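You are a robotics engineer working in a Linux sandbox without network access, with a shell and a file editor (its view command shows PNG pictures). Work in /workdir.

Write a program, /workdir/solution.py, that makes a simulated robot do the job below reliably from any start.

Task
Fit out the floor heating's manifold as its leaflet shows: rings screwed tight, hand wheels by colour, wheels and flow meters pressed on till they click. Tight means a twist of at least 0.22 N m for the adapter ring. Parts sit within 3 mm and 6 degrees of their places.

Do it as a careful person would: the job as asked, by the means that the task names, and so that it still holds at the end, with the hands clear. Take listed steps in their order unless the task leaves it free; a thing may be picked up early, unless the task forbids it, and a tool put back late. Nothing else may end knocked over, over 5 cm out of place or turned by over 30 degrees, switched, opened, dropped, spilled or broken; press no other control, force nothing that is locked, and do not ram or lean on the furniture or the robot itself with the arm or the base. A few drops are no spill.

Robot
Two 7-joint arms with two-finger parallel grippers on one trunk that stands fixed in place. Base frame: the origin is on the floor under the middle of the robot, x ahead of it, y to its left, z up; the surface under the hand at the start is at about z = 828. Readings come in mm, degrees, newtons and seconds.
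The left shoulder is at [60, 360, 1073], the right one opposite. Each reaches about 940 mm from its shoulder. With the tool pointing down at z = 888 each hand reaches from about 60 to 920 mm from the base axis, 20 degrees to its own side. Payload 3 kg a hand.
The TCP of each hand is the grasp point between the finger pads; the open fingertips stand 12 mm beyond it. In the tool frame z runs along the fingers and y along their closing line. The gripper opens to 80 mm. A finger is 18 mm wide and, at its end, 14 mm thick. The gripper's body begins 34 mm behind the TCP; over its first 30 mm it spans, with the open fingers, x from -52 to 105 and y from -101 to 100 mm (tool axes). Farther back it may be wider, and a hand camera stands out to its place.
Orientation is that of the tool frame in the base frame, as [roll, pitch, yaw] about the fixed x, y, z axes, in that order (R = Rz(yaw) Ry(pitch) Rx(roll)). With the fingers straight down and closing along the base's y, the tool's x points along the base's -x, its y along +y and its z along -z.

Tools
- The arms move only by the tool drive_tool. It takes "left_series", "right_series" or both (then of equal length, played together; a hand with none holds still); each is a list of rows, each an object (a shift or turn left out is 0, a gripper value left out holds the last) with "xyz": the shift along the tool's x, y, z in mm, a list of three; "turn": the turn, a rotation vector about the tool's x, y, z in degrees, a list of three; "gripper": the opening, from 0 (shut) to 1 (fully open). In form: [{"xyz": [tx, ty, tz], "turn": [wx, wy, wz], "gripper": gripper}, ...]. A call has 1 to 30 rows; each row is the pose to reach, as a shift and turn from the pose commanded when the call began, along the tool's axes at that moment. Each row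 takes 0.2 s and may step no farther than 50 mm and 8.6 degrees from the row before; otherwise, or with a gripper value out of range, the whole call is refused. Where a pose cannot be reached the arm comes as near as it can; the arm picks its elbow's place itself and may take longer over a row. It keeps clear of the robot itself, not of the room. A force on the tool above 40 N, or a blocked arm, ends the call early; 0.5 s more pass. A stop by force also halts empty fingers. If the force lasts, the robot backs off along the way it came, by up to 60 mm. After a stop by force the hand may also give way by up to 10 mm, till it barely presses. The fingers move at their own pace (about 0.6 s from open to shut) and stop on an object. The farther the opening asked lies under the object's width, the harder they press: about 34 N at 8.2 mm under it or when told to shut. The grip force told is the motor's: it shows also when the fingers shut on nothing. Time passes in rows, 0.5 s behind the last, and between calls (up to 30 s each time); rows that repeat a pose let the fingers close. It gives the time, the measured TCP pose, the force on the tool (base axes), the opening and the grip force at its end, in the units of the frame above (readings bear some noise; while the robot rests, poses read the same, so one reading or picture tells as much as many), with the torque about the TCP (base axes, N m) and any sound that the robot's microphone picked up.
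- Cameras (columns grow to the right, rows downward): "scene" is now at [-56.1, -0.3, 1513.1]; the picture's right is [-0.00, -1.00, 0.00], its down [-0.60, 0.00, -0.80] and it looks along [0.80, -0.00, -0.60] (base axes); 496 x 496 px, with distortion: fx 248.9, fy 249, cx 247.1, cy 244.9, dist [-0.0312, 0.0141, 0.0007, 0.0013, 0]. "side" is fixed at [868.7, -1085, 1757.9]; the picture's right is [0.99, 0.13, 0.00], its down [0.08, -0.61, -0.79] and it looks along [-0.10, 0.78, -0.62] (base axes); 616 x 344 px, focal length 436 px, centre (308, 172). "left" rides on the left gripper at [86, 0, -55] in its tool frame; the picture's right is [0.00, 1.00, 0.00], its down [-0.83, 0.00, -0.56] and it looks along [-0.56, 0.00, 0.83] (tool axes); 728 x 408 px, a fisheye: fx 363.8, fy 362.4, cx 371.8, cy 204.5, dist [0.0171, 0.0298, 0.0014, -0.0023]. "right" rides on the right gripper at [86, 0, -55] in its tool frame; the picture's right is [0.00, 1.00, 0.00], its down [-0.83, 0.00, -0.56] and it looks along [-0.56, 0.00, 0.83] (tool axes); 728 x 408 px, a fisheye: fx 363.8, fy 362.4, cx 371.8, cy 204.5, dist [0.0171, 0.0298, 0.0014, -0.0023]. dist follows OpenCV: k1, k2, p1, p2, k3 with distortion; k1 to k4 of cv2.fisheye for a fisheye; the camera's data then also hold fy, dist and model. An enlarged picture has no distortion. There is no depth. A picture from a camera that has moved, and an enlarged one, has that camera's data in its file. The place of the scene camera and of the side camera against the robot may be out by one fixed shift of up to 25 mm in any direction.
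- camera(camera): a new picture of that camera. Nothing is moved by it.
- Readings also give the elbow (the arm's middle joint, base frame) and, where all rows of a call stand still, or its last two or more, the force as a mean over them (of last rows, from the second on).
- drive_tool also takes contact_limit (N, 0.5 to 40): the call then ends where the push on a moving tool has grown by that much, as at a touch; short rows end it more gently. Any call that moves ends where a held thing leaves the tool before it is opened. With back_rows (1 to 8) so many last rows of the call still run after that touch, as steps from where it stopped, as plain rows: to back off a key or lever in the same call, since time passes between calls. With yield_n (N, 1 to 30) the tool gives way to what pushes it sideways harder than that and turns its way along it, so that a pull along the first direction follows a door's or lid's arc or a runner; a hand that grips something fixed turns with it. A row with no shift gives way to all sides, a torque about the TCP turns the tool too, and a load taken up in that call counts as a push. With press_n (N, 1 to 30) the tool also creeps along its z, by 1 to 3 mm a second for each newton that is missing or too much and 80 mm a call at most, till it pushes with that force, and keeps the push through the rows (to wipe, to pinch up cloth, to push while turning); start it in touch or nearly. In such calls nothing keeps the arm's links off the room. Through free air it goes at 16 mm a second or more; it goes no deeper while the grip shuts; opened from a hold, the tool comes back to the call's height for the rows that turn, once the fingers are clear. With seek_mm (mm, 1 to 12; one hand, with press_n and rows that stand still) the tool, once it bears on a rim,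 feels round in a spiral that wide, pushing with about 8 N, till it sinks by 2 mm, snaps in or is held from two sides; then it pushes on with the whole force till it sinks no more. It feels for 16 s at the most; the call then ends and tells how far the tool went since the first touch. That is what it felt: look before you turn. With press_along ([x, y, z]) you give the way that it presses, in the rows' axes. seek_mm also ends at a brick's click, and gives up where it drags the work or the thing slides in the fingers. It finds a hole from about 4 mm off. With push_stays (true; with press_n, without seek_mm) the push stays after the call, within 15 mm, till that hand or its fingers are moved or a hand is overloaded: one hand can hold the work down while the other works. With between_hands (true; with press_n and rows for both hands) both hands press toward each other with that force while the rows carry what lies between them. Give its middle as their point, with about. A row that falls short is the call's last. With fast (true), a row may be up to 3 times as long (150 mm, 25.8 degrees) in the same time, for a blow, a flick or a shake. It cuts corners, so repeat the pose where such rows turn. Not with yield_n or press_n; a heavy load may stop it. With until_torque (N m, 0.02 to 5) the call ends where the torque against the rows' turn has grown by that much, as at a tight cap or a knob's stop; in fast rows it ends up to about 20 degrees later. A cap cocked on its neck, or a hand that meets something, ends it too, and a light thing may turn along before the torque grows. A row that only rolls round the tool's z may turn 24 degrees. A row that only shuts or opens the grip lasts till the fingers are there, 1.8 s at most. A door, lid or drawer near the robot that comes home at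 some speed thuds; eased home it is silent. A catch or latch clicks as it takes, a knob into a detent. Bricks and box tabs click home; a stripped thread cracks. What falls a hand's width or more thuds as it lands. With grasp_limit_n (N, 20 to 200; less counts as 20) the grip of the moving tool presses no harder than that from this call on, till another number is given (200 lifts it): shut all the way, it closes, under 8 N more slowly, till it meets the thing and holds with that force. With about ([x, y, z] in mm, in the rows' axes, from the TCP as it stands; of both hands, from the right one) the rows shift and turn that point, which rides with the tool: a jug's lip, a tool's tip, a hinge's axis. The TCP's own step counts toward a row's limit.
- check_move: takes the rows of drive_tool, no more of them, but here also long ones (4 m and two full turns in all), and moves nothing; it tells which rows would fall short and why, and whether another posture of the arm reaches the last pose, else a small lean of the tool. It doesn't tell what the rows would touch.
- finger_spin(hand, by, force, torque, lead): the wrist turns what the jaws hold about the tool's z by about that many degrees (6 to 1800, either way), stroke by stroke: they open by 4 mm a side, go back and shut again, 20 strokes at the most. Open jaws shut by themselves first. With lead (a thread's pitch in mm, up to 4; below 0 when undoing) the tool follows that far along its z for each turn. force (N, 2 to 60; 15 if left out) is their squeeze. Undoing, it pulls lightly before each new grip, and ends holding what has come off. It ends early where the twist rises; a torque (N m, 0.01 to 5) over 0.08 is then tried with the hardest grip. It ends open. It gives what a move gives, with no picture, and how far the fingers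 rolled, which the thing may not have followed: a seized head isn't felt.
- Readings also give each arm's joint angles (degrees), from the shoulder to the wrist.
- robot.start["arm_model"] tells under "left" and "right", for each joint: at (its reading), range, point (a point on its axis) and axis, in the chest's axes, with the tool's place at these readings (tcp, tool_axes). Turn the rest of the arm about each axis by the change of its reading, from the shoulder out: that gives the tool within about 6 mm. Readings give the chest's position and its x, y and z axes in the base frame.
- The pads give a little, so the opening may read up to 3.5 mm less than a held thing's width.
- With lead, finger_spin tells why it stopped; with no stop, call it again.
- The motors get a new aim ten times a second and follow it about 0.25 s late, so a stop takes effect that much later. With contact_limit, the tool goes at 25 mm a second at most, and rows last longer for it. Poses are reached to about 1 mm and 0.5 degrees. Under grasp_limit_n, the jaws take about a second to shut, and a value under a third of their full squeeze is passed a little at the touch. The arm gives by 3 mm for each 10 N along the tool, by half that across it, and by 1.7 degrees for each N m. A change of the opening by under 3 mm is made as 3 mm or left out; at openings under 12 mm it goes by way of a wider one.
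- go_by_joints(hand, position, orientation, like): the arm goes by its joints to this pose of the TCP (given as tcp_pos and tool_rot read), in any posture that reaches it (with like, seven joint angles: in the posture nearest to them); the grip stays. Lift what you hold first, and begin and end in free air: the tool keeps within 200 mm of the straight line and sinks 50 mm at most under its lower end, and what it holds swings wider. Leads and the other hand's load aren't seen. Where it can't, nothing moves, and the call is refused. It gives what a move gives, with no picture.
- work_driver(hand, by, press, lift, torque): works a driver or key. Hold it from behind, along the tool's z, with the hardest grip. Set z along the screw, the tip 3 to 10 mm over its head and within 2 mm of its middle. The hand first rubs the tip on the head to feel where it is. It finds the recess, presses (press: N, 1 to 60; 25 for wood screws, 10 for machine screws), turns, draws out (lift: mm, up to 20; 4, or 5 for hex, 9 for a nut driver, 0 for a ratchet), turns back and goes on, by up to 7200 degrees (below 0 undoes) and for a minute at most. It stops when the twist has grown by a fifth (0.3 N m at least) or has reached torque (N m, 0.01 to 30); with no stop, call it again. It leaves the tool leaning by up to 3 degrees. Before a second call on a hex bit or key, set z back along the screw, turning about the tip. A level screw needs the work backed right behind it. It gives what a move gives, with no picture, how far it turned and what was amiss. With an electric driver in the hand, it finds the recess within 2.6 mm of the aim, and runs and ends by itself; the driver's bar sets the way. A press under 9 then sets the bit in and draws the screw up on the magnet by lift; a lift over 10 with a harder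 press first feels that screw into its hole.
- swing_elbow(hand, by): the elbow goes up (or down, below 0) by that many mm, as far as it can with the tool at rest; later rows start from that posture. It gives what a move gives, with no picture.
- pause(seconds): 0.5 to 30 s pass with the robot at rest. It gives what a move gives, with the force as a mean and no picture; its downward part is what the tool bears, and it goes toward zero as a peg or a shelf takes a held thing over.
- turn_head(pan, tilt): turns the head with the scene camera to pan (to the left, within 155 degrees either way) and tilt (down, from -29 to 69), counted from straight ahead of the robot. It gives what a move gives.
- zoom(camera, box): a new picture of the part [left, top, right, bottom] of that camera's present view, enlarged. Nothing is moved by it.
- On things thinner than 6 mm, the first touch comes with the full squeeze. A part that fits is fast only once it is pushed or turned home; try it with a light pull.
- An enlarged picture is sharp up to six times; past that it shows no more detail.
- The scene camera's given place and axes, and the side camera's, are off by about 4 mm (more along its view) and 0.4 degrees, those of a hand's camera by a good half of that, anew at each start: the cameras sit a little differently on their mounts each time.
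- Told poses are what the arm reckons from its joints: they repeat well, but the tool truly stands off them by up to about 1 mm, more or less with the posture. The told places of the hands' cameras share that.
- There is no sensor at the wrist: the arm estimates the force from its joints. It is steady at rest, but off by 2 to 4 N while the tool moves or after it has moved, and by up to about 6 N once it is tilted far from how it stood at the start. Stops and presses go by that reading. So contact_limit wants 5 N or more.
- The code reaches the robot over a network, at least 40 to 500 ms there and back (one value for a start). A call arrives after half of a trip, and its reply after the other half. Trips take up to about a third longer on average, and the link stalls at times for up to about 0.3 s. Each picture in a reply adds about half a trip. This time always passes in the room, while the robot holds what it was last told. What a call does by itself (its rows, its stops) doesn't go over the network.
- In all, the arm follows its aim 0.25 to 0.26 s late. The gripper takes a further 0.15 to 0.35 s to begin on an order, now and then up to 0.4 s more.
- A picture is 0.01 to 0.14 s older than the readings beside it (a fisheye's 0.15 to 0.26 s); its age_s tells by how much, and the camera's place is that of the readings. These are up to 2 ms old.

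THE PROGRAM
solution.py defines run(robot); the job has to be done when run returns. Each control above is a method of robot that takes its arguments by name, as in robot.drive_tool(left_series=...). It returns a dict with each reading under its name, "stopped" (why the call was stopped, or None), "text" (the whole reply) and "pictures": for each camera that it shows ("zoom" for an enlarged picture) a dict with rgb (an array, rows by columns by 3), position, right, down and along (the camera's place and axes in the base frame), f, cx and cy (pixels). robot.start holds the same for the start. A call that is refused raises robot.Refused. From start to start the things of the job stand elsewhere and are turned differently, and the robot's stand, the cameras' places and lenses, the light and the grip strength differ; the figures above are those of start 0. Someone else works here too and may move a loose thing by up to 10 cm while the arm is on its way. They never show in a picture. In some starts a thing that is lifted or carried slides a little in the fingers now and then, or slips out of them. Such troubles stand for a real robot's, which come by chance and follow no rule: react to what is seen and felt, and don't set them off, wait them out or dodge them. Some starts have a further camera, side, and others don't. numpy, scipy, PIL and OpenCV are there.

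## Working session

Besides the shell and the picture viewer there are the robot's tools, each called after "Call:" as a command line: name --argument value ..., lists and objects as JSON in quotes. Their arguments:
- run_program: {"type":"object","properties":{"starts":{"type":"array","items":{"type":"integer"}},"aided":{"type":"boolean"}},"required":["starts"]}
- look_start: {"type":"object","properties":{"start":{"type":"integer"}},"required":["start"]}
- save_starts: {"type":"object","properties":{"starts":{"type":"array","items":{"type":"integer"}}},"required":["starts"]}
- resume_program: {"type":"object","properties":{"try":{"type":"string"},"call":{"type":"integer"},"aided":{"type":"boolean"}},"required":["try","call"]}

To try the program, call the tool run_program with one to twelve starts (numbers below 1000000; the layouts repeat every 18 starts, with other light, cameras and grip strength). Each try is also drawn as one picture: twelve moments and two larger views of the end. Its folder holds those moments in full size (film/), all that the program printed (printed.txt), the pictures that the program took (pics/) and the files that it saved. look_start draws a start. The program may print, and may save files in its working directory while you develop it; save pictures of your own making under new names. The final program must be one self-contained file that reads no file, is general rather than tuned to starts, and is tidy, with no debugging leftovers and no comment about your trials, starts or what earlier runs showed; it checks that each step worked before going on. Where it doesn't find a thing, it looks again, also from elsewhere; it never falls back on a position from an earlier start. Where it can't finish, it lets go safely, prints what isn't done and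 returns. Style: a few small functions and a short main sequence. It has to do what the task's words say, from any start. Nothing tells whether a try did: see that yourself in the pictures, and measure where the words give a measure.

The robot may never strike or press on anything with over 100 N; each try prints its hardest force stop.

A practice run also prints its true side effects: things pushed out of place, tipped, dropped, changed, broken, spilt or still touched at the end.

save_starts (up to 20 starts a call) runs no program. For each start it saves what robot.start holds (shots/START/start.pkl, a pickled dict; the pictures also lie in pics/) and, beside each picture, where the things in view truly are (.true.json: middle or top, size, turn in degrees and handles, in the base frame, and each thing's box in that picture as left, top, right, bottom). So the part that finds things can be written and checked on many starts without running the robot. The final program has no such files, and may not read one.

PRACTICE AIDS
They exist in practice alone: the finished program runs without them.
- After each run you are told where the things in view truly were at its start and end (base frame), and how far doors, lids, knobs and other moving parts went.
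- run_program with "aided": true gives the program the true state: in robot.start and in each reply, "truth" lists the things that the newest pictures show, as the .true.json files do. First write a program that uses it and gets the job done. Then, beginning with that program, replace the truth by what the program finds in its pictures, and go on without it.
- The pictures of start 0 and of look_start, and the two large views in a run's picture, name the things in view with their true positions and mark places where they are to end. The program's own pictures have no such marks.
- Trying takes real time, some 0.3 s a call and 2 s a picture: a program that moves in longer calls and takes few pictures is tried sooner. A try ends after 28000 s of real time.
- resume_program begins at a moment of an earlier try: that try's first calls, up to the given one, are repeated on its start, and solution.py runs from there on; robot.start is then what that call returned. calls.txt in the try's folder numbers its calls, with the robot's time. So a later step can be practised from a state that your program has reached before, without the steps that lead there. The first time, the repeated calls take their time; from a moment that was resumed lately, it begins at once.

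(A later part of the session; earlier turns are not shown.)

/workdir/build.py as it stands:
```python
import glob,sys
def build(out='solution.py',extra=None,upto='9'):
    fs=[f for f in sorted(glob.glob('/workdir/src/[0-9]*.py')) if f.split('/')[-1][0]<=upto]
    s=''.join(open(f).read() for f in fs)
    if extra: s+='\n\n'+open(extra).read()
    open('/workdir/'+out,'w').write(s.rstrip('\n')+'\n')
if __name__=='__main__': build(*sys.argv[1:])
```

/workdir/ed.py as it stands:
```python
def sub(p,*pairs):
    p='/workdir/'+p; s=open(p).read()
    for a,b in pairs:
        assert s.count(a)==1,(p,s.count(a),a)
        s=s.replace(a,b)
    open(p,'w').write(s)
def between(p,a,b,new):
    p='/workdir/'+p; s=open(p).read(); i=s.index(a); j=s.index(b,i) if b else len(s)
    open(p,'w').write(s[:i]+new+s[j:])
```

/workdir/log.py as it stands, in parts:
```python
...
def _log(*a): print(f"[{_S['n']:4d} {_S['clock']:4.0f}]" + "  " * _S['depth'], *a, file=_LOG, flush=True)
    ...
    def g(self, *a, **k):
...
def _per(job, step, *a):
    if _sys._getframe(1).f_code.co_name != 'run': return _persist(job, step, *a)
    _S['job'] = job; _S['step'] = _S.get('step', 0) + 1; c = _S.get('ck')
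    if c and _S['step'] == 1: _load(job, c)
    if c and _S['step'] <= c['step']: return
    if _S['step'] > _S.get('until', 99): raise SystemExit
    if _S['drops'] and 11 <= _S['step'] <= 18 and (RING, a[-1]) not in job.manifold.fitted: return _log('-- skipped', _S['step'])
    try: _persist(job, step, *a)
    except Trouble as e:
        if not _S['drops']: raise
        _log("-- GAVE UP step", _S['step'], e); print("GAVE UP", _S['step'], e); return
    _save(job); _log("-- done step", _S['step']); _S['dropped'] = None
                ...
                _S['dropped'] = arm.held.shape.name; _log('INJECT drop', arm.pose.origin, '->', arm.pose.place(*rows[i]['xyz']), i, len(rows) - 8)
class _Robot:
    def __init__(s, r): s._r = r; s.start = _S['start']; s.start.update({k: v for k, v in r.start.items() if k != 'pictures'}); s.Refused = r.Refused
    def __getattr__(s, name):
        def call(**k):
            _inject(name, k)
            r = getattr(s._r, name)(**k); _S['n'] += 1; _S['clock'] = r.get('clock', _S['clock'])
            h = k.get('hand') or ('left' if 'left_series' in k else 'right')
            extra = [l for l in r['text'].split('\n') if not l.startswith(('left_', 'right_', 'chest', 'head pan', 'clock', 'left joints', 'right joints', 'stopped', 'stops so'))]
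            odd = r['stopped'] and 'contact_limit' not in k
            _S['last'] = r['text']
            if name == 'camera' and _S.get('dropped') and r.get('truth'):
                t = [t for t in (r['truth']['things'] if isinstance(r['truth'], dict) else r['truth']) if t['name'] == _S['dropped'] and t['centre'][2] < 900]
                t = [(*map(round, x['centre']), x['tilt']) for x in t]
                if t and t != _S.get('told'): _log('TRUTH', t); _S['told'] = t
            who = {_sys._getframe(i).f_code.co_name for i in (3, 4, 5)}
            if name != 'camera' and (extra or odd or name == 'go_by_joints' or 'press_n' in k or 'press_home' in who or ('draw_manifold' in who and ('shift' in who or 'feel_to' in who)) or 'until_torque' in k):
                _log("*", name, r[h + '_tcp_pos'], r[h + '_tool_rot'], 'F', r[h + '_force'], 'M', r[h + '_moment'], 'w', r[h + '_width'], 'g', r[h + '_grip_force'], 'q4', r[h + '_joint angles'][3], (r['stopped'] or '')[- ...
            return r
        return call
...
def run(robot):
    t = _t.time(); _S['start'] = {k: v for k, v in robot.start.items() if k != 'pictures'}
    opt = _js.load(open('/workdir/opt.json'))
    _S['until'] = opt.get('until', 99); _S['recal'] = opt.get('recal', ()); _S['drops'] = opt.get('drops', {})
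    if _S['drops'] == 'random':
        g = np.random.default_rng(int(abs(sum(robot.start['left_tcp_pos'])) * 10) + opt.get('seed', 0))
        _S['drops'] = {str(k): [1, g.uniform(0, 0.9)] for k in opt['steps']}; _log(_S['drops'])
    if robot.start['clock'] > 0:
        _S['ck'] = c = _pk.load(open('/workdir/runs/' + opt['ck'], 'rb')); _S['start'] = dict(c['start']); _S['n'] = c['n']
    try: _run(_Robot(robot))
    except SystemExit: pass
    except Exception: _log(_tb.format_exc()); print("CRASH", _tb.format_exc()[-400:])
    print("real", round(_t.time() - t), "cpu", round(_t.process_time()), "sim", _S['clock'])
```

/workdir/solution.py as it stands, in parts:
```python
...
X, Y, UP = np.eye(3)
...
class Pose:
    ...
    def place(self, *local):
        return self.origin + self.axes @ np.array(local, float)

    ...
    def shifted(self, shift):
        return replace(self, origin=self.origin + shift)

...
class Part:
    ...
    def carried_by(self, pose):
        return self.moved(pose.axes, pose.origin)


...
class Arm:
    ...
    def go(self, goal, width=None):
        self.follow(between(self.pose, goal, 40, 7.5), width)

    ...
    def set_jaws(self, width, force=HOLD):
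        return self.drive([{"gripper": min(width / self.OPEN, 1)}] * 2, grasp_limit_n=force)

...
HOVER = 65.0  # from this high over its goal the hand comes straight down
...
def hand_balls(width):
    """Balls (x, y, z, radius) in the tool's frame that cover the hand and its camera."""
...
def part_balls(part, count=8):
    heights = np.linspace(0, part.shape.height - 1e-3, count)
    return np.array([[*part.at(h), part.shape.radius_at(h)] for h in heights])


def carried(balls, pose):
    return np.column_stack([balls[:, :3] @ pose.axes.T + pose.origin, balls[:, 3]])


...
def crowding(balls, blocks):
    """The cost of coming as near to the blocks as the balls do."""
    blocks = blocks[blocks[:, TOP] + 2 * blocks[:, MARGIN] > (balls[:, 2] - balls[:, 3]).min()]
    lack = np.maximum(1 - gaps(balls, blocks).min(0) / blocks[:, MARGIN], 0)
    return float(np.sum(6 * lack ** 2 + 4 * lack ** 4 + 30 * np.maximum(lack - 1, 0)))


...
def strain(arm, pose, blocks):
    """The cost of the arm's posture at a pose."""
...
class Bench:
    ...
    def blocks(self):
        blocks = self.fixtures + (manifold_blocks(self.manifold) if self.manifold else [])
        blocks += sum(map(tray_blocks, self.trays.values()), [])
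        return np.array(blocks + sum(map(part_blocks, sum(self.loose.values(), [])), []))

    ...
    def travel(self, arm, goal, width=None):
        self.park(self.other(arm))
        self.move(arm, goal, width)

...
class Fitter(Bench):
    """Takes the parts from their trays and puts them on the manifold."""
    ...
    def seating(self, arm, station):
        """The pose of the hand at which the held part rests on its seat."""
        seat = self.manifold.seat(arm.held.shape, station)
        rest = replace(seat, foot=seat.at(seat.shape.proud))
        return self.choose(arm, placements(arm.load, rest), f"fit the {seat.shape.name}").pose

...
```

```bash
cd /workdir && cut -c1-230 runs/049_start231/log.txt
```

```text
[ 140  232] calibrate [0.7 0.8 0.3]
[ 147  246] calibrate [0.4 3.2 7.7]
[ 147  246] fit valve insert 0
[ 152  258]   sightings val[558. 236.]t0b0:0.64 val[559. 188.]t0b0:0.41 val[562. 122.]t0b0:0.48 val[562. 148.]t0b0:0.45 r130
[ 154  262]   sightings val[562. 264.]t0b0:0.40 val[562. 234.]t0b0:0.45 r20
[ 156  270]   sightings val[655. 113.]t0b0:0.64 val[647. 198.]t0b0:0.50 val[656. 184.]t0b0:0.45 val[675. 155.]t79b116:0.33 r130
[ 158  273]   sightings  r20
[ 160  276]   sightings  r130
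[ 162  280]   sightings val[743. 206.]t79b-156:0.25 val[775. 356.]t79b-143:0.50 val[735. 286.]t79b160:0.41 val[767. 235.]t0b0:0.27 r130
[ 164  285]   sightings val[ 563. -199.]t0b0:0.67 val[ 563. -222.]t0b0:0.57 val[ 564. -251.]t0b0:0.46 val[ 733. -269.]t0b0:0.44 r130
[ 166  290]   sightings val[ 561. -184.]t0b0:0.46 val[ 561. -218.]t0b0:0.51 r20
[ 168  295]   sightings val[ 562. -207.]t0b0:0.47 val[ 561. -242.]t0b0:0.47 r20
[ 168  295]   survey ada[663. 266.]t0:2.05 ada[652. 200.]t0:2.01 ada[655. 330.]t0:2.00 ada[679. 139.]t0:1.85
[ 172  304]   sightings val[544.  60.]t0b0:0.47 val[546. 239.]t0b0:0.57 val[550. 207.]t79b-93:0.58 val[549. 338.]t0b0:0.71 r130
[ 174  309]   sightings val[543. 356.]t79b-7:0.69 val[543. 348.]t79b-4:0.67 r20
[ 176  314]   sightings val[531. 248.]t79b-46:0.48 r20
[ 178  318]   sightings val[535. 239.]t79b-47:0.45 r20
[ 180  323]   sightings val[576.  90.]t79b-180:0.35 val[645. 118.]t79b4:0.49 r130
[ 182  327]   sightings  r130
[ 184  330]   sightings val[668. 342.]t0b0:0.51 val[661. 319.]t0b0:0.51 val[659. 270.]t0b0:0.48 val[775. 357.]t79b-129:0.54 r130
[ 186  334]   sightings  r20
[ 188  338]   sightings val[553. -14.]t79b171:0.42 val[558. 129.]t79b92:0.50 val[557. -42.]t0b0:0.48 val[553. -61.]t0b0:0.56 r130
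[ 190  342]   sightings val[536. -67.]t0b0:0.45 val[535. -30.]t0b0:0.43 r20
[ 190  342]   survey ada[663. 266.]t0:2.06 ada[655. 330.]t0:2.04 ada[652. 200.]t0:2.04 ada[679. 139.]t0:1.79
[ 190  342]   draw_manifold
[ 190  342]     choose draw the manifold near <opt 2.3 at [696.  -82.3 872. ] h3 lean0 span80+0>
[ 193  352]     view_manifold <[691.9 -81.3 828. ] y3.2 s1.81>
[ 193  352]     choose draw the manifold near <opt 2.3 at [693.7 -81.2 872. ] h3 lean0 span80+0>
[ 198  362]     feel_to False miss [ 0.   0.7 -0.2] F[-0.1  0.6  0.6]
[ 201  367]     * drive_tool [668.3, -84.7, 880.3] [179.8, 0.6, -177.0] F [1.0, -1.4, 1.0] M [0.15, 0.18, 0.02] w 80.1 g 0.0 q4 100.3 the force on the tool changed by as much as was asked; the commanded pose now lies on the row's 
[ 201  367]     feel_to True miss [29.  -0.5 -1.7] F[ 1.  -1.4  1. ]
[ 202  369]     * drive_tool [680.1, -84.4, 879.4] [179.8, 0.5, -177.0] F [0.2, -1.4, 2.4] M [0.09, 0.18, 0.04] w 80.1 g 0.0 q4 97.1  []
[ 205  372]     view_manifold <[674.9 -82.8 828. ] y3.0 s1.83>
[ 205  372]     choose draw the manifold near <opt 2.3 at [676.7 -82.7 872. ] h3 lean0 span80+0>
[ 210  382]     feel_to False miss [-0.4  0.5 -0.3] F[-0.2 -0.6 -0.2]
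[ 214  389]     * drive_tool [644.7, -86.0, 884.4] [-180.0, 0.8, -177.2] F [14.8, -1.9, 2.0] M [0.13, 0.02, 0.0] w 80.1 g 0.0 q4 106.1  []
[ 214  389]     feel_to False miss [ 5.7 -1.3  2.4] F[14.8 -1.9  2. ]
[ 215  390]     * drive_tool [651.0, -84.2, 882.4] [-179.9, 0.1, -177.1] F [0.4, -1.3, 0.6] M [-0.01, 0.06, 0.0] w 80.1 g 0.0 q4 103.7  []
[ 218  394]     view_manifold <[654.  -83.7 828. ] y2.8 s1.79>
[ 218  394]   TROUBLE no valve insert can be found 
[ 218  394] fit valve insert 0
[ 223  403]   sightings val[553. 226.]t0b0:0.49 val[560. 263.]t79b-180:0.45 val[554. 139.]t0b0:0.46 val[557.  99.]t0b0:0.43 r130
[ 225  408]   sightings val[565. 226.]t0b0:0.71 val[733.  70.]t79b-138:1.11 val[742. -73.]t79b37:0.32 r130
[ 227  412]   sightings val[732.  71.]t79b-140:1.18 r20
[ 229  417]   sightings val[562. 231.]t79b-1:0.60 val[562. 230.]t79b-1:0.60 r20
[ 229  417]   survey ada[655. 330.]t0:2.04 ada[663. 266.]t0:2.04 ada[652. 200.]t0:1.97 ada[679. 139.]t0:1.76 val[748.  84.]t79:1.18
[ 229  417]   pick left <opt 6.7 at [735.4  73.7 841.9] h10 lean0 span28+14>
[ 231  426]     see/pick d[-0.4  0.8  0. ] turn 2.9 s1.33
[ 235  433]     feel_to False miss [-0.4  0.8  0.2] F[-0.6  0.   1.2]
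[ 238  437]     set_jaws 0 w22.5 F[-0.4  2.2  2.2]
[ 239  439]   lay_down left left
[ 241  441]     see/held d[-0.1  0.   0.1] foot[0.  0.  0.6] turn -1.4 s0.22
[ 244  449]     feel_to True miss [-0.1  0.5  2.1] F[0.7 0.6 0.8]
[ 246  452]     set_jaws 42 w41.7 F[ 1.   0.3 -0.4]
[ 251  460]   sightings val[712. 237.]t79b153:1.31 r20
[ 251  460]   survey ada[663. 266.]t0:2.04 ada[655. 330.]t0:2.02 ada[652. 200.]t0:2.00 ada[680. 139.]t0:1.85 val[730. 228.]t79:1.31
[ 251  460]   pick left <opt 4.7 at [695.7 245.1 853.5] h-27 lean28 span15+16>
[ 253  465]     see/pick d[-0.2 -0.4  0. ] turn 0.1 s1.01
[ 255  470]     feel_to False miss [-0.2 -0.1 -0.6] F[ 0.2 -0.8 -1.2]
[ 259  475]     set_jaws 0 w13.5 F[-0.9  1.5  1.7]
[ 260  477]   put_in left 0
[ 260  477]     choose fit the valve insert <opt 3.3 at [695.3  15.8 928.5] h50 lean51 span15+10>
[ 262  481]     view_manifold <[656.5 -84.3 828. ] y2.5 s1.54>
[ 262  481]     see/held d[ 0.3  0.3 -0.6] foot[ 0.1  0.1 -1. ] turn 1.3 s0.66
[ 262  481]     choose fit the valve insert <opt 3.1 at [698.   14.8 929.4] h50 lean50 span15+10>
[ 267  491]     feel_to False miss [-0.4 -0.3 -0.2] F[-3.7 -0.3 -2.2]
[ 271  494]     see/held d[-0.4 -0.5 -0.4] foot[-0.9 -1.1 -0.4] turn 2.1 s0.63
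[ 272  497]     feel_to True miss [0.3 0.1 5.8] F[-3.5  0.  -1.4]
[ 274  500]   set_jaws 31 w31.5 F[-3.1  0.1 -1.9]
[ 277  507]   view_manifold <[656.4 -85.4 828. ] y2.6 s1.65>
[ 277  507]   see/confirm d[-0.3 -0.3  0. ] turn 0.0 s1.11
[ 277  507] -- done step 6
```

```bash
cd /workdir && python3 - <<'EOF'
import ed
ed.sub('log.py',('''class _Robot:''','''_put_in = Fitter.put_in
def _drop_put_in(self, arm, station):
    spot = _S.get('spots', {}).pop(_S['step'], None)
    if spot is not None:
        pose = self.seating(arm, station); held = arm.held.carried_by(pose); blocks = self.blocks()
        for z in range(45, 170, 10):
            goal = pose.shifted(self.manifold.place(*spot, z) - held.middle)
            if crowding(np.vstack([carried(hand_balls(round(arm.width + 10)), goal), carried(part_balls(arm.held), goal)]), blocks) < 0.5 and strain(arm, goal, blocks) < 20: break
        self.travel(arm, goal.shifted(HOVER * UP)); arm.go(goal); _log('INJECT drop', np.array([*spot, z]))
        _S['dropped'] = arm.held.shape.name
        w = arm.width; part, arm.held = arm.held, None; arm.set_jaws(w + 8); arm.go(goal.shifted(HOVER * UP)); arm.held = part; arm.set_jaws(0)
    return _put_in(self, arm, station)
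Fitter.put_in = _drop_put_in
class _Robot:'''),('''    if robot.start['clock'] > 0:''','''    g = np.random.default_rng(int(abs(sum(robot.start['left_tcp_pos'])) * 10) + opt.get('seed', 0))
    _S['spots'] = {k: (g.uniform(-45, 60), (1 if k < 11 else -1) * g.uniform(160, 182)) for k in opt.get('spots', ())}
    if robot.start['clock'] > 0:'''),
("        if not _S['drops']: raise\n","        if not _S['drops'] and not _S['spots']: raise\n"))
EOF
grep -n "_S\['drops'\]" log.py | cut -c1-170; echo '{"spots":[6,18,22],"until":6}' > opt.json; python3 build.py solution.py log.py
```

```text
23:            if not getattr(e, 'told', 0): e.told = 1; _log("TROUBLE", e, _S.get('last', '').replace('\n', ' | ') if 'get there' in str(e) else ''); _S['drops'] or prin
83:    if _S['drops'] and 11 <= _S['step'] <= 18 and (RING, a[-1]) not in job.manifold.fitted: return _log('-- skipped', _S['step'])
86:        if not _S['drops'] and not _S['spots']: raise
139:    _S['until'] = opt.get('until', 99); _S['recal'] = opt.get('recal', ()); _S['drops'] = opt.get('drops', {})
140:    if _S['drops'] == 'random':
142:        _S['drops'] = {str(k): [1, g.uniform(0, 0.9)] for k in opt['steps']}; _log(_S['drops'])
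```

```bash
cd /workdir && echo '{"spots":[6,18,22]}' > opt.json; python3 build.py solution.py log.py; python3 -c "import solution" && rm -f log.txt
```

```text
(no output)
```

Call:
run_program --starts '[300,301,302,303,304,305,306,307,308,309]' --aided true

```text
start 300: the program ran to its end; ended at 2562 s after 1545 calls; force stops 16, the hardest at 44 N; side effects: none; picture: runs/050_start300/film.png
truly, at the start (base frame, mm): heating manifold middle [789.0, -10.0, 868.0], turned -92.0 degrees; valve insert middle [797.0, 314.0, 852.0], turned 161.0 degrees; valve insert middle [770.0, 366.0, 852.0], turned -25.0 degrees; valve insert middle [824.0, 364.0, 852.0], turned 148.0 degrees; valve insert middle [827.0, 187.0, 852.0], turned -77.0 degrees; adapter ring middle [719.0, 396.0, 840.0], turned -90.0 degrees; red hand wheel middle [729.0, -260.0, 852.0], turned 124.0 degrees; flow meter middle [845.0, -413.0, 844.0], turned 92.0 degrees; adapter ring middle [719.0, 332.0, 840.0], turned -90.0 degrees; yellow hand wheel middle [811.0, -322.0, 852.0], turned -88.0 degrees; flow meter middle [763.0, -451.0, 863.0], turned 84.0 degrees; adapter ring middle [719.0, 268.0, 840.0], turned -90.0 degrees; green hand wheel middle [707.0, -327.0, 852.0], turned -88.0 degrees; flow meter middle [740.0, -390.0, 863.0], turned -88.0 degrees; adapter ring middle [719.0, 204.0, 840.0], turned -90.0 degrees; blue hand wheel middle [808.0, -250.0, 852.0], turned -88.0 degrees
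truly, at the end (base frame, mm): heating manifold middle [748.0, -11.0, 868.0], turned -94.0 degrees; valve insert middle [792.0, 17.0, 908.0], turned 141.0 degrees; valve insert middle [787.0, -45.0, 908.0], turned -46.0 degrees; valve insert middle [783.0, -107.0, 908.0], turned 117.0 degrees; valve insert middle [797.0, 78.0, 908.0], turned -20.0 degrees; adapter ring middle [797.0, 78.0, 908.0], turned 150.0 degrees; red hand wheel middle [797.0, 78.0, 927.0], turned 120.0 degrees; flow meter middle [705.0, -101.0, 909.0], turned -16.0 degrees; adapter ring middle [783.0, -107.0, 908.0], turned -139.0 degrees; yellow hand wheel middle [759.0, -256.0, 852.0], turned -120.0 degrees; flow meter middle [710.0, -39.0, 909.0], turned 102.0 degrees; adapter ring middle [792.0, 16.0, 908.0], turned -118.0 degrees; green hand wheel middle [704.0, -258.0, 852.0], turned -179.0 degrees; flow meter middle [719.0, 84.0, 909.0], turned -67.0 degrees; adapter ring middle [788.0, -45.0, 908.0], turned -70.0 degrees; blue hand wheel middle [783.0, -107.0, 927.0], turned -109.0 degrees
ot click
Mishap: the green hand wheel does not click.
TROUBLE 672 press_home the green hand wheel does not click
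Mishap: the green hand wheel does not click.
TROUBLE 718 press_home the green hand wheel does not click
Mishap: the green hand wheel does not click.
TROUBLE 740 press_home the green hand wheel does not click
Mishap: the green hand wheel does not click.
TROUBLE 787 press_home the green hand wheel does not click
Mishap: the green hand wheel does not click.
TROUBLE 817 press_home the green hand wheel does not click
Mishap: the green hand wheel does not click.
TROUBLE 867 press_home the green hand wheel does not click
Mishap: the green hand wheel does not click.
GAVE UP 16 the green hand wheel does not click
TROUBLE 878 feel_in the green hand wheel does not find its seat
Mishap: the green hand wheel does not find its seat.
TROUBLE 924 press_home the yellow hand wheel does not click
Mishap: the yellow hand wheel does not click.
TROUBLE 953 press_home the yellow hand wheel does not click
Mishap: the yellow hand wheel does not click.
TROUBLE 996 press_home the yellow hand wheel does not click
Mishap: the yellow hand wheel does not click.
TROUBLE 1023 press_home the yellow hand wheel does not click
Mishap: the yellow hand wheel does not click.
TROUBLE 1071 press_home the yellow hand wheel does not click
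Mishap: the yellow hand wheel does not click.
TROUBLE 1098 press_home the yellow hand wheel does not click
Mishap: the yellow hand wheel does not click.
TROUBLE 1139 press_home the yellow hand wheel does not click
Mishap: the yellow hand wheel does not click.
TROUBLE 1164 press_home the yellow hand wheel does not click
Mishap: the yellow hand wheel does not click.
GAVE UP 17 the yellow hand wheel does not click
TROUBLE 1191 set_jaws the blue hand wheel has slipped out of the fingers
Mishap: the blue hand wheel has slipped out of the fingers.
TROUBLE 1212 put_in something is in the way of the right fingers
Mishap: something is in the way of the right fingers.
TROUBLE 1221 put_in something is in the way of the right fingers
Mishap: something is in the way of the right fingers.
TROUBLE 1240 pick something is in the way of the right fingers
Mishap: something is in the way of the right fingers.
TROUBLE 1251 pick something is in the way of the right fingers
Mishap: something is in the way of the right fingers.
TROUBLE 1487 set_jaws the flow meter has slipped out of the fingers
Mishap: the flow meter has slipped out of the fingers.
real 6488 cpu 215 sim 2562.0

start 301: the program ran to its end; ended at 1391 s after 820 calls; force stops 0; side effects: none; picture: runs/050_start301/film.png
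truly, at the start (base frame, mm): heating manifold middle [651.0, 122.0, 868.0], turned -92.0 degrees; valve insert middle [735.0, 572.0, 852.0], turned 133.0 degrees; valve insert middle [745.0, 357.0, 852.0], turned -110.0 degrees; valve insert middle [676.0, 441.0, 852.0], turned 143.0 degrees; valve insert middle [689.0, 359.0, 852.0], turned -46.0 degrees; adapter ring middle [650.0, 549.0, 840.0], turned 137.0 degrees; red hand wheel middle [615.0, -107.0, 852.0], turned -88.0 degrees; flow meter middle [702.0, -230.0, 844.0], turned 107.0 degrees; adapter ring middle [620.0, 480.0, 840.0], turned -86.0 degrees; yellow hand wheel middle [722.0, -175.0, 852.0], turned -88.0 degrees; flow meter middle [693.0, -295.0, 863.0], turned -88.0 degrees; adapter ring middle [624.0, 417.0, 840.0], turned -86.0 degrees; green hand wheel middle [601.0, -180.0, 852.0], turned 167.0 degrees; flow meter middle [651.0, -243.0, 863.0], turned -88.0 degrees; adapter ring middle [628.0, 353.0, 840.0], turned -86.0 degrees; blue hand wheel middle [680.0, -102.0, 852.0], turned -153.0 degrees
truly, at the end (base frame, mm): heating manifold middle [650.0, 123.0, 868.0], turned -93.0 degrees; valve insert middle [696.0, 214.0, 908.0], turned -40.0 degrees; valve insert middle [693.0, 152.0, 908.0], turned -111.0 degrees; valve insert middle [690.0, 90.0, 908.0], turned 130.0 degrees; valve insert middle [688.0, 28.0, 908.0], turned -65.0 degrees; adapter ring middle [696.0, 214.0, 908.0], turned 17.0 degrees; red hand wheel middle [696.0, 214.0, 927.0], turned -85.0 degrees; flow meter middle [727.0, -39.0, 840.0], turned 109.0 degrees; adapter ring middle [688.0, 28.0, 908.0], turned -121.0 degrees; yellow hand wheel middle [693.0, 152.0, 927.0], turned -108.0 degrees; flow meter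 middle [618.0, 217.0, 909.0], turned -57.0 degrees; adapter ring middle [691.0, 90.0, 908.0], turned -115.0 degrees; green hand wheel middle [691.0, 90.0, 927.0], turned -176.0 degrees; flow meter middle [613.0, 93.0, 909.0], turned -71.0 degrees; adapter ring middle [693.0, 152.0, 908.0], turned -62.0 degrees; blue hand wheel middle [688.0, 28.0, 927.0], turned -15.0 degrees
TROUBLE 131 set_jaws the valve insert has slipped out of the fingers
Mishap: the valve insert has slipped out of the fingers.
TROUBLE 581 set_jaws the blue hand wheel has slipped out of the fingers
Mishap: the blue hand wheel has slipped out of the fingers.
TROUBLE 778 set_jaws the flow meter has slipped out of the fingers
Mishap: the flow meter has slipped out of the fingers.
TROUBLE 782 draw_manifold the left hand finds no room to draw the manifold near
Mishap: the left hand finds no room to draw the manifold near.
TROUBLE 789 draw_manifold the left hand finds no room to draw the manifold near
Mishap: the left hand finds no room to draw the manifold near.
TROUBLE 794 draw_manifold the left hand finds no room to draw the manifold near
Mishap: the left hand finds no room to draw the manifold near.
TROUBLE 799 draw_manifold the left hand finds no room to draw the manifold near
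Mishap: the left hand finds no room to draw the manifold near.
TROUBLE 803 draw_manifold the left hand finds no room to draw the manifold near
Mishap: the left hand finds no room to draw the manifold near.
TROUBLE 808 draw_manifold the left hand finds no room to draw the manifold near
Mishap: the left hand finds no room to draw the manifold near.
TROUBLE 813 draw_manifold the left hand finds no room to draw the manifold near
Mishap: the left hand finds no room to draw the manifold near.
TROUBLE 818 draw_manifold the left hand finds no room to draw the manifold near
Mishap: the left hand finds no room to draw the manifold near.
Stopped, because the left hand finds no room to draw the manifold near. Not done: flow meter at station 4.
real 3565 cpu 178 sim 1391.2

start 302: the program ran to its end; ended at 1912 s after 1014 calls; force stops 0; side effects: none; picture: runs/050_start302/film.png
truly, at the start (base frame, mm): heating manifold middle [808.0, -67.0, 868.0], turned -91.0 degrees; valve insert middle [851.0, 338.0, 852.0], turned 84.0 degrees; valve insert middle [785.0, 166.0, 852.0], turned -33.0 degrees; valve insert middle [683.0, 200.0, 852.0], turned 70.0 degrees; valve insert middle [858.0, 132.0, 852.0], turned 54.0 degrees; adapter ring middle [710.0, 358.0, 840.0], turned -56.0 degrees; red hand wheel middle [715.0, -303.0, 852.0], turned -86.0 degrees; flow meter middle [825.0, -411.0, 844.0], turned 139.0 degrees; adapter ring middle [728.0, 285.0, 840.0], turned -91.0 degrees; yellow hand wheel middle [813.0, -360.0, 852.0], turned -175.0 degrees; flow meter middle [827.0, -499.0, 844.0], turned 143.0 degrees; adapter ring middle [770.0, 232.0, 840.0], turned 9.0 degrees; green hand wheel middle [720.0, -376.0, 852.0], turned -86.0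 degrees; flow meter middle [714.0, -453.0, 844.0], turned 109.0 degrees; adapter ring middle [726.0, 157.0, 840.0], turned -91.0 degrees; blue hand wheel middle [787.0, -298.0, 852.0], turned 158.0 degrees
truly, at the end (base frame, mm): heating manifold middle [769.0, -71.0, 868.0], turned -93.0 degrees; valve insert middle [809.0, -105.0, 908.0], turned 62.0 degrees; valve insert middle [813.0, -43.0, 908.0], turned -41.0 degrees; valve insert middle [806.0, -166.0, 908.0], turned -156.0 degrees; valve insert middle [771.0, 97.0, 840.0], turned 101.0 degrees; adapter ring middle [815.0, 19.0, 908.0], turned -122.0 degrees; red hand wheel middle [815.0, 19.0, 927.0], turned -66.0 degrees; flow meter middle [731.0, -101.0, 909.0], turned -123.0 degrees; adapter ring middle [806.0, -166.0, 908.0], turned 126.0 degrees; yellow hand wheel middle [812.0, -43.0, 927.0], turned -99.0 degrees; flow meter middle [728.0, -163.0, 909.0], turned -120.0 degrees; adapter ring middle [812.0, -43.0, 908.0], turned -4.0 degrees; green hand wheel middle [809.0, -105.0, 927.0], turned -46.0 degrees; flow meter middle [734.0, -39.0, 909.0], turned -134.0 degrees; adapter ring middle [809.0, -105.0, 908.0], turned -39.0 degrees; blue hand wheel middle [806.0, -166.0, 927.0], turned -176.0 degrees
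TROUBLE 83 put_in the valve insert has shifted in the fingers
Mishap: the valve insert has shifted in the fingers.
TROUBLE 182 set_jaws the valve insert has slipped out of the fingers
Mishap: the valve insert has slipped out of the fingers.
TROUBLE 192 pick something is in the way of the left fingers
Mishap: something is in the way of the left fingers.
TROUBLE 204 pick something is in the way of the left fingers
Mishap: something is in the way of the left fingers.
TROUBLE 216 pick something is in the way of the left fingers
Mishap: something is in the way of the left fingers.
TROUBLE 224 fetch no valve insert can be taken hold of
Mishap: no valve insert can be taken hold of.
TROUBLE 232 fetch no valve insert can be taken hold of
Mishap: no valve insert can be taken hold of.
TROUBLE 242 pick something is in the way of the left fingers
Mishap: something is in the way of the left fingers.
TROUBLE 251 fetch no valve insert can be taken hold of
Mishap: no valve insert can be taken hold of.
TROUBLE 259 fetch no valve insert can be taken hold of
Mishap: no valve insert can be taken hold of.
GAVE UP 6 no valve insert can be taken hold of
TROUBLE 666 set_jaws the blue hand wheel has slipped out of the fingers
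Mishap: the blue hand wheel has slipped out of the fingers.
TROUBLE 675 pick something is in the way of the right fingers
Mishap: something is in the way of the right fingers.
TROUBLE 686 pick something is in the way of the right fingers
Mishap: something is in the way of the right fingers.
TROUBLE 695 pick something is in the way of the right fingers
Mishap: something is in the way of the right fingers.
TROUBLE 954 set_jaws the flow meter has slipped out of the fingers
Mishap: the flow meter has slipped out of the fingers.
real 4668 cpu 223 sim 1911.5

start 303: the program ran to its end; ended at 1895 s after 1089 calls; force stops 0; side effects: none; picture: runs/050_start303/film.png
truly, at the start (base frame, mm): heating manifold middle [694.0, -83.0, 868.0], turned -87.0 degrees; valve insert middle [716.0, 350.0, 852.0], turned 66.0 degrees; valve insert middle [737.0, 125.0, 852.0], turned 68.0 degrees; valve insert middle [727.0, 226.0, 852.0], turned -92.0 degrees; valve insert middle [799.0, 250.0, 852.0], turned 14.0 degrees; adapter ring middle [654.0, 330.0, 840.0], turned -83.0 degrees; red hand wheel middle [648.0, -312.0, 852.0], turned -84.0 degrees; flow meter middle [762.0, -440.0, 863.0], turned -84.0 degrees; adapter ring middle [662.0, 267.0, 840.0], turned -83.0 degrees; yellow hand wheel middle [732.0, -382.0, 852.0], turned -92.0 degrees; flow meter middle [775.0, -506.0, 844.0], turned -174.0 degrees; adapter ring middle [651.0, 201.0, 840.0], turned -17.0 degrees; green hand wheel middle [656.0, -385.0, 852.0], turned -84.0 degrees; flow meter middle [635.0, -434.0, 844.0], turned 113.0 degrees; adapter ring middle [679.0, 140.0, 840.0], turned -83.0 degrees; blue hand wheel middle [713.0, -300.0, 852.0], turned 162.0 degrees
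truly, at the end (base frame, mm): heating manifold middle [695.0, -81.0, 868.0], turned -86.0 degrees; valve insert middle [730.0, 15.0, 908.0], turned -94.0 degrees; valve insert middle [735.0, -47.0, 908.0], turned 73.0 degrees; valve insert middle [743.0, -170.0, 908.0], turned -118.0 degrees; valve insert middle [738.0, -109.0, 908.0], turned -15.0 degrees; adapter ring middle [730.0, 15.0, 908.0], turned -38.0 degrees; red hand wheel middle [730.0, 15.0, 927.0], turned -39.0 degrees; flow meter middle [653.0, 10.0, 909.0], turned -63.0 degrees; adapter ring middle [739.0, -109.0, 908.0], turned -127.0 degrees; yellow hand wheel middle [735.0, -47.0, 927.0], turned -40.0 degrees; flow meter middle [661.0, -114.0, 909.0], turned -179.0 degrees; adapter ring middle [743.0, -171.0, 908.0], turned -56.0 degrees; green hand wheel middle [739.0, -109.0, 927.0], turned -79.0 degrees; flow meter middle [657.0, -52.0, 909.0], turned -127.0 degrees; adapter ring middle [735.0, -47.0, 908.0], turned -93.0 degrees; blue hand wheel middle [743.0, -171.0, 927.0], turned -87.0 degrees
TROUBLE 120 set_jaws the valve insert has slipped out of the fingers
Mishap: the valve insert has slipped out of the fingers.
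TROUBLE 581 set_jaws the blue hand wheel has slipped out of the fingers
Mishap: the blue hand wheel has slipped out of the fingers.
TROUBLE 594 pick the fingers have not got the blue hand wheel
Mishap: the fingers have not got the blue hand wheel.
TROUBLE 627 pick the blue hand wheel is no longer where it was
Mishap: the blue hand wheel is no longer where it was.
TROUBLE 638 pick something is in the way of the right fingers
Mishap: something is in the way of the right fingers.
TROUBLE 646 pick the blue hand wheel is no longer where it was
Mishap: the blue hand wheel is no longer where it was.
TROUBLE 654 pick the blue hand wheel is no longer where it was
Mishap: the blue hand wheel is no longer where it was.
TROUBLE 894 pick something is in the way of the right fingers
Mishap: something is in the way of the right fingers.
TROUBLE 918 set_jaws the flow meter has slipped out of the fingers
Mishap: the flow meter has slipped out of the fingers.
TROUBLE 942 draw_manifold the left hand finds no room to draw the manifold near
Mishap: the left hand finds no room to draw the manifold near.
TROUBLE 966 draw_manifold the left hand finds no room to draw the manifold near
Mishap: the left hand finds no room to draw the manifold near.
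TROUBLE 990 draw_manifold the left hand finds no room to draw the manifold near
Mishap: the left hand finds no room to draw the manifold near.
TROUBLE 1014 draw_manifold the left hand finds no room to draw the manifold near
Mishap: the left hand finds no room to draw the manifold near.
TROUBLE 1038 draw_manifold the left hand finds no room to draw the manifold near
Mishap: the left hand finds no room to draw the manifold near.
TROUBLE 1064 draw_manifold the left hand finds no room to draw the manifold near
Mishap: the left hand finds no room to draw the manifold near.
TROUBLE 1088 draw_manifold the left hand finds no room to draw the manifold near
Mishap: the left hand finds no room to draw the manifold near.
Stopped, because the left hand finds no room to draw the manifold near. Not done: flow meter at station 4.
real 4396 cpu 190 sim 1894.5

start 304: the program ran to its end; ended at 1746 s after 958 calls; force stops 0; side effects: none; picture: runs/050_start304/film.png
truly, at the start (base frame, mm): heating manifold middle [790.0, 77.0, 868.0], turned -98.0 degrees; valve insert middle [840.0, 485.0, 852.0], turned -156.0 degrees; valve insert middle [767.0, 475.0, 852.0], turned 175.0 degrees; valve insert middle [843.0, 385.0, 852.0], turned 108.0 degrees; valve insert middle [852.0, 294.0, 852.0], turned -124.0 degrees; adapter ring middle [717.0, 511.0, 840.0], turned -89.0 degrees; red hand wheel middle [699.0, -157.0, 852.0], turned -92.0 degrees; flow meter middle [816.0, -324.0, 844.0], turned -161.0 degrees; adapter ring middle [722.0, 434.0, 840.0], turned -89.0 degrees; yellow hand wheel middle [795.0, -226.0, 852.0], turned 44.0 degrees; flow meter middle [772.0, -368.0, 863.0], turned 24.0 degrees; adapter ring middle [723.0, 370.0, 840.0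], turned -89.0 degrees; green hand wheel middle [695.0, -230.0, 852.0], turned -92.0 degrees; flow meter middle [723.0, -296.0, 863.0], turned -92.0 degrees; adapter ring middle [723.0, 306.0, 840.0], turned -89.0 degrees; blue hand wheel middle [802.0, -161.0, 852.0], turned -92.0 degrees
truly, at the end (base frame, mm): heating manifold middle [746.0, 86.0, 868.0], turned -99.0 degrees; valve insert middle [802.0, 171.0, 908.0], turned -102.0 degrees; valve insert middle [792.0, 109.0, 908.0], turned 164.0 degrees; valve insert middle [773.0, -12.0, 908.0], turned 86.0 degrees; valve insert middle [783.0, 48.0, 908.0], turned -146.0 degrees; adapter ring middle [802.0, 171.0, 908.0], turned 167.0 degrees; red hand wheel middle [802.0, 171.0, 927.0], turned 42.0 degrees; flow meter middle [696.0, -1.0, 909.0], turned 167.0 degrees; adapter ring middle [783.0, 49.0, 908.0], turned -121.0 degrees; yellow hand wheel middle [792.0, 110.0, 927.0], turned 59.0 degrees; flow meter middle [715.0, 122.0, 909.0], turned 44.0 degrees; adapter ring middle [773.0, -13.0, 908.0], turned -135.0 degrees; green hand wheel middle [783.0, 49.0, 927.0], turned -53.0 degrees; flow meter middle [706.0, 61.0, 909.0], turned -73.0 degrees; adapter ring middle [792.0, 110.0, 908.0], turned -45.0 degrees; blue hand wheel middle [773.0, -13.0, 927.0], turned 76.0 degrees
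TROUBLE 155 set_jaws the valve insert has slipped out of the fingers
Mishap: the valve insert has slipped out of the fingers.
TROUBLE 177 fetch no valve insert can be taken hold of
Mishap: no valve insert can be taken hold of.
TROUBLE 569 pick the yellow hand wheel is no longer where it was
Mishap: the yellow hand wheel is no longer where it was.
TROUBLE 653 set_jaws the blue hand wheel has slipped out of the fingers
Mishap: the blue hand wheel has slipped out of the fingers.
TROUBLE 676 pick the right hand did not get there: stopped in row 3 (right hand): the h
Mishap: the right hand did not get there: stopped in row 3 (right hand): the held thing left the tool; the commanded pose is now the measured one.
TROUBLE 677 get_clear the blue hand wheel has slipped out of the fingers
TROUBLE 705 pick the blue hand wheel is no longer where it was
Mishap: the blue hand wheel is no longer where it was.
TROUBLE 919 set_jaws the flow meter has slipped out of the fingers
Mishap: the flow meter has slipped out of the fingers.
real 4310 cpu 166 sim 1746.2

start 305: the program ran to its end; ended at 1640 s after 932 calls; force stops 0; side effects: none; picture: runs/050_start305/film.png
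truly, at the start (base frame, mm): heating manifold middle [695.0, 80.0, 868.0], turned -79.0 degrees; valve insert middle [568.0, 378.0, 852.0], turned -138.0 degrees; valve insert middle [665.0, 301.0, 852.0], turned -40.0 degrees; valve insert middle [741.0, 458.0, 852.0], turned -163.0 degrees; valve insert middle [739.0, 313.0, 852.0], turned -44.0 degrees; adapter ring middle [575.0, 502.0, 840.0], turned 118.0 degrees; red hand wheel middle [646.0, -156.0, 852.0], turned 60.0 degrees; flow meter middle [741.0, -297.0, 844.0], turned 81.0 degrees; adapter ring middle [608.0, 438.0, 840.0], turned -91.0 degrees; yellow hand wheel middle [722.0, -221.0, 852.0], turned -85.0 degrees; flow meter middle [699.0, -341.0, 863.0], turned -85.0 degrees; adapter ring middle [636.0, 368.0, 840.0], turned -138.0 degrees; green hand wheel middle [636.0, -233.0, 852.0], turned 158.0 degrees; flow meter middle [654.0, -292.0, 863.0], turned -85.0 degrees; adapter ring middle [605.0, 310.0, 840.0], turned -91.0 degrees; blue hand wheel middle [716.0, -148.0, 852.0], turned -85.0 degrees
truly, at the end (base frame, mm): heating manifold middle [688.0, 84.0, 868.0], turned -81.0 degrees; valve insert middle [743.0, -2.0, 908.0], turned -158.0 degrees; valve insert middle [716.0, 182.0, 908.0], turned 22.0 degrees; valve insert middle [734.0, 59.0, 908.0], turned -137.0 degrees; valve insert middle [725.0, 121.0, 908.0], turned -32.0 degrees; adapter ring middle [716.0, 182.0, 908.0], turned 6.0 degrees; red hand wheel middle [716.0, 182.0, 927.0], turned 88.0 degrees; flow meter middle [667.0, -14.0, 909.0], turned 95.0 degrees; adapter ring middle [734.0, 59.0, 908.0], turned -129.0 degrees; yellow hand wheel middle [725.0, 121.0, 927.0], turned -61.0 degrees; flow meter middle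 [639.0, 170.0, 909.0], turned -54.0 degrees; adapter ring middle [744.0, -2.0, 908.0], turned 179.0 degrees; green hand wheel middle [734.0, 59.0, 927.0], turned -141.0 degrees; flow meter middle [648.0, 109.0, 909.0], turned -54.0 degrees; adapter ring middle [725.0, 121.0, 908.0], turned -51.0 degrees; blue hand wheel middle [744.0, -2.0, 927.0], turned -31.0 degrees
TROUBLE 62 pick the valve insert is no longer where it was
Mishap: the valve insert is no longer where it was.
TROUBLE 162 set_jaws the valve insert has slipped out of the fingers
Mishap: the valve insert has slipped out of the fingers.
TROUBLE 618 set_jaws the blue hand wheel has slipped out of the fingers
Mishap: the blue hand wheel has slipped out of the fingers.
TROUBLE 624 pick the blue hand wheel is no longer where it was
Mishap: the blue hand wheel is no longer where it was.
TROUBLE 873 set_jaws the flow meter has slipped out of the fingers
Mishap: the flow meter has slipped out of the fingers.
real 4041 cpu 132 sim 1639.5

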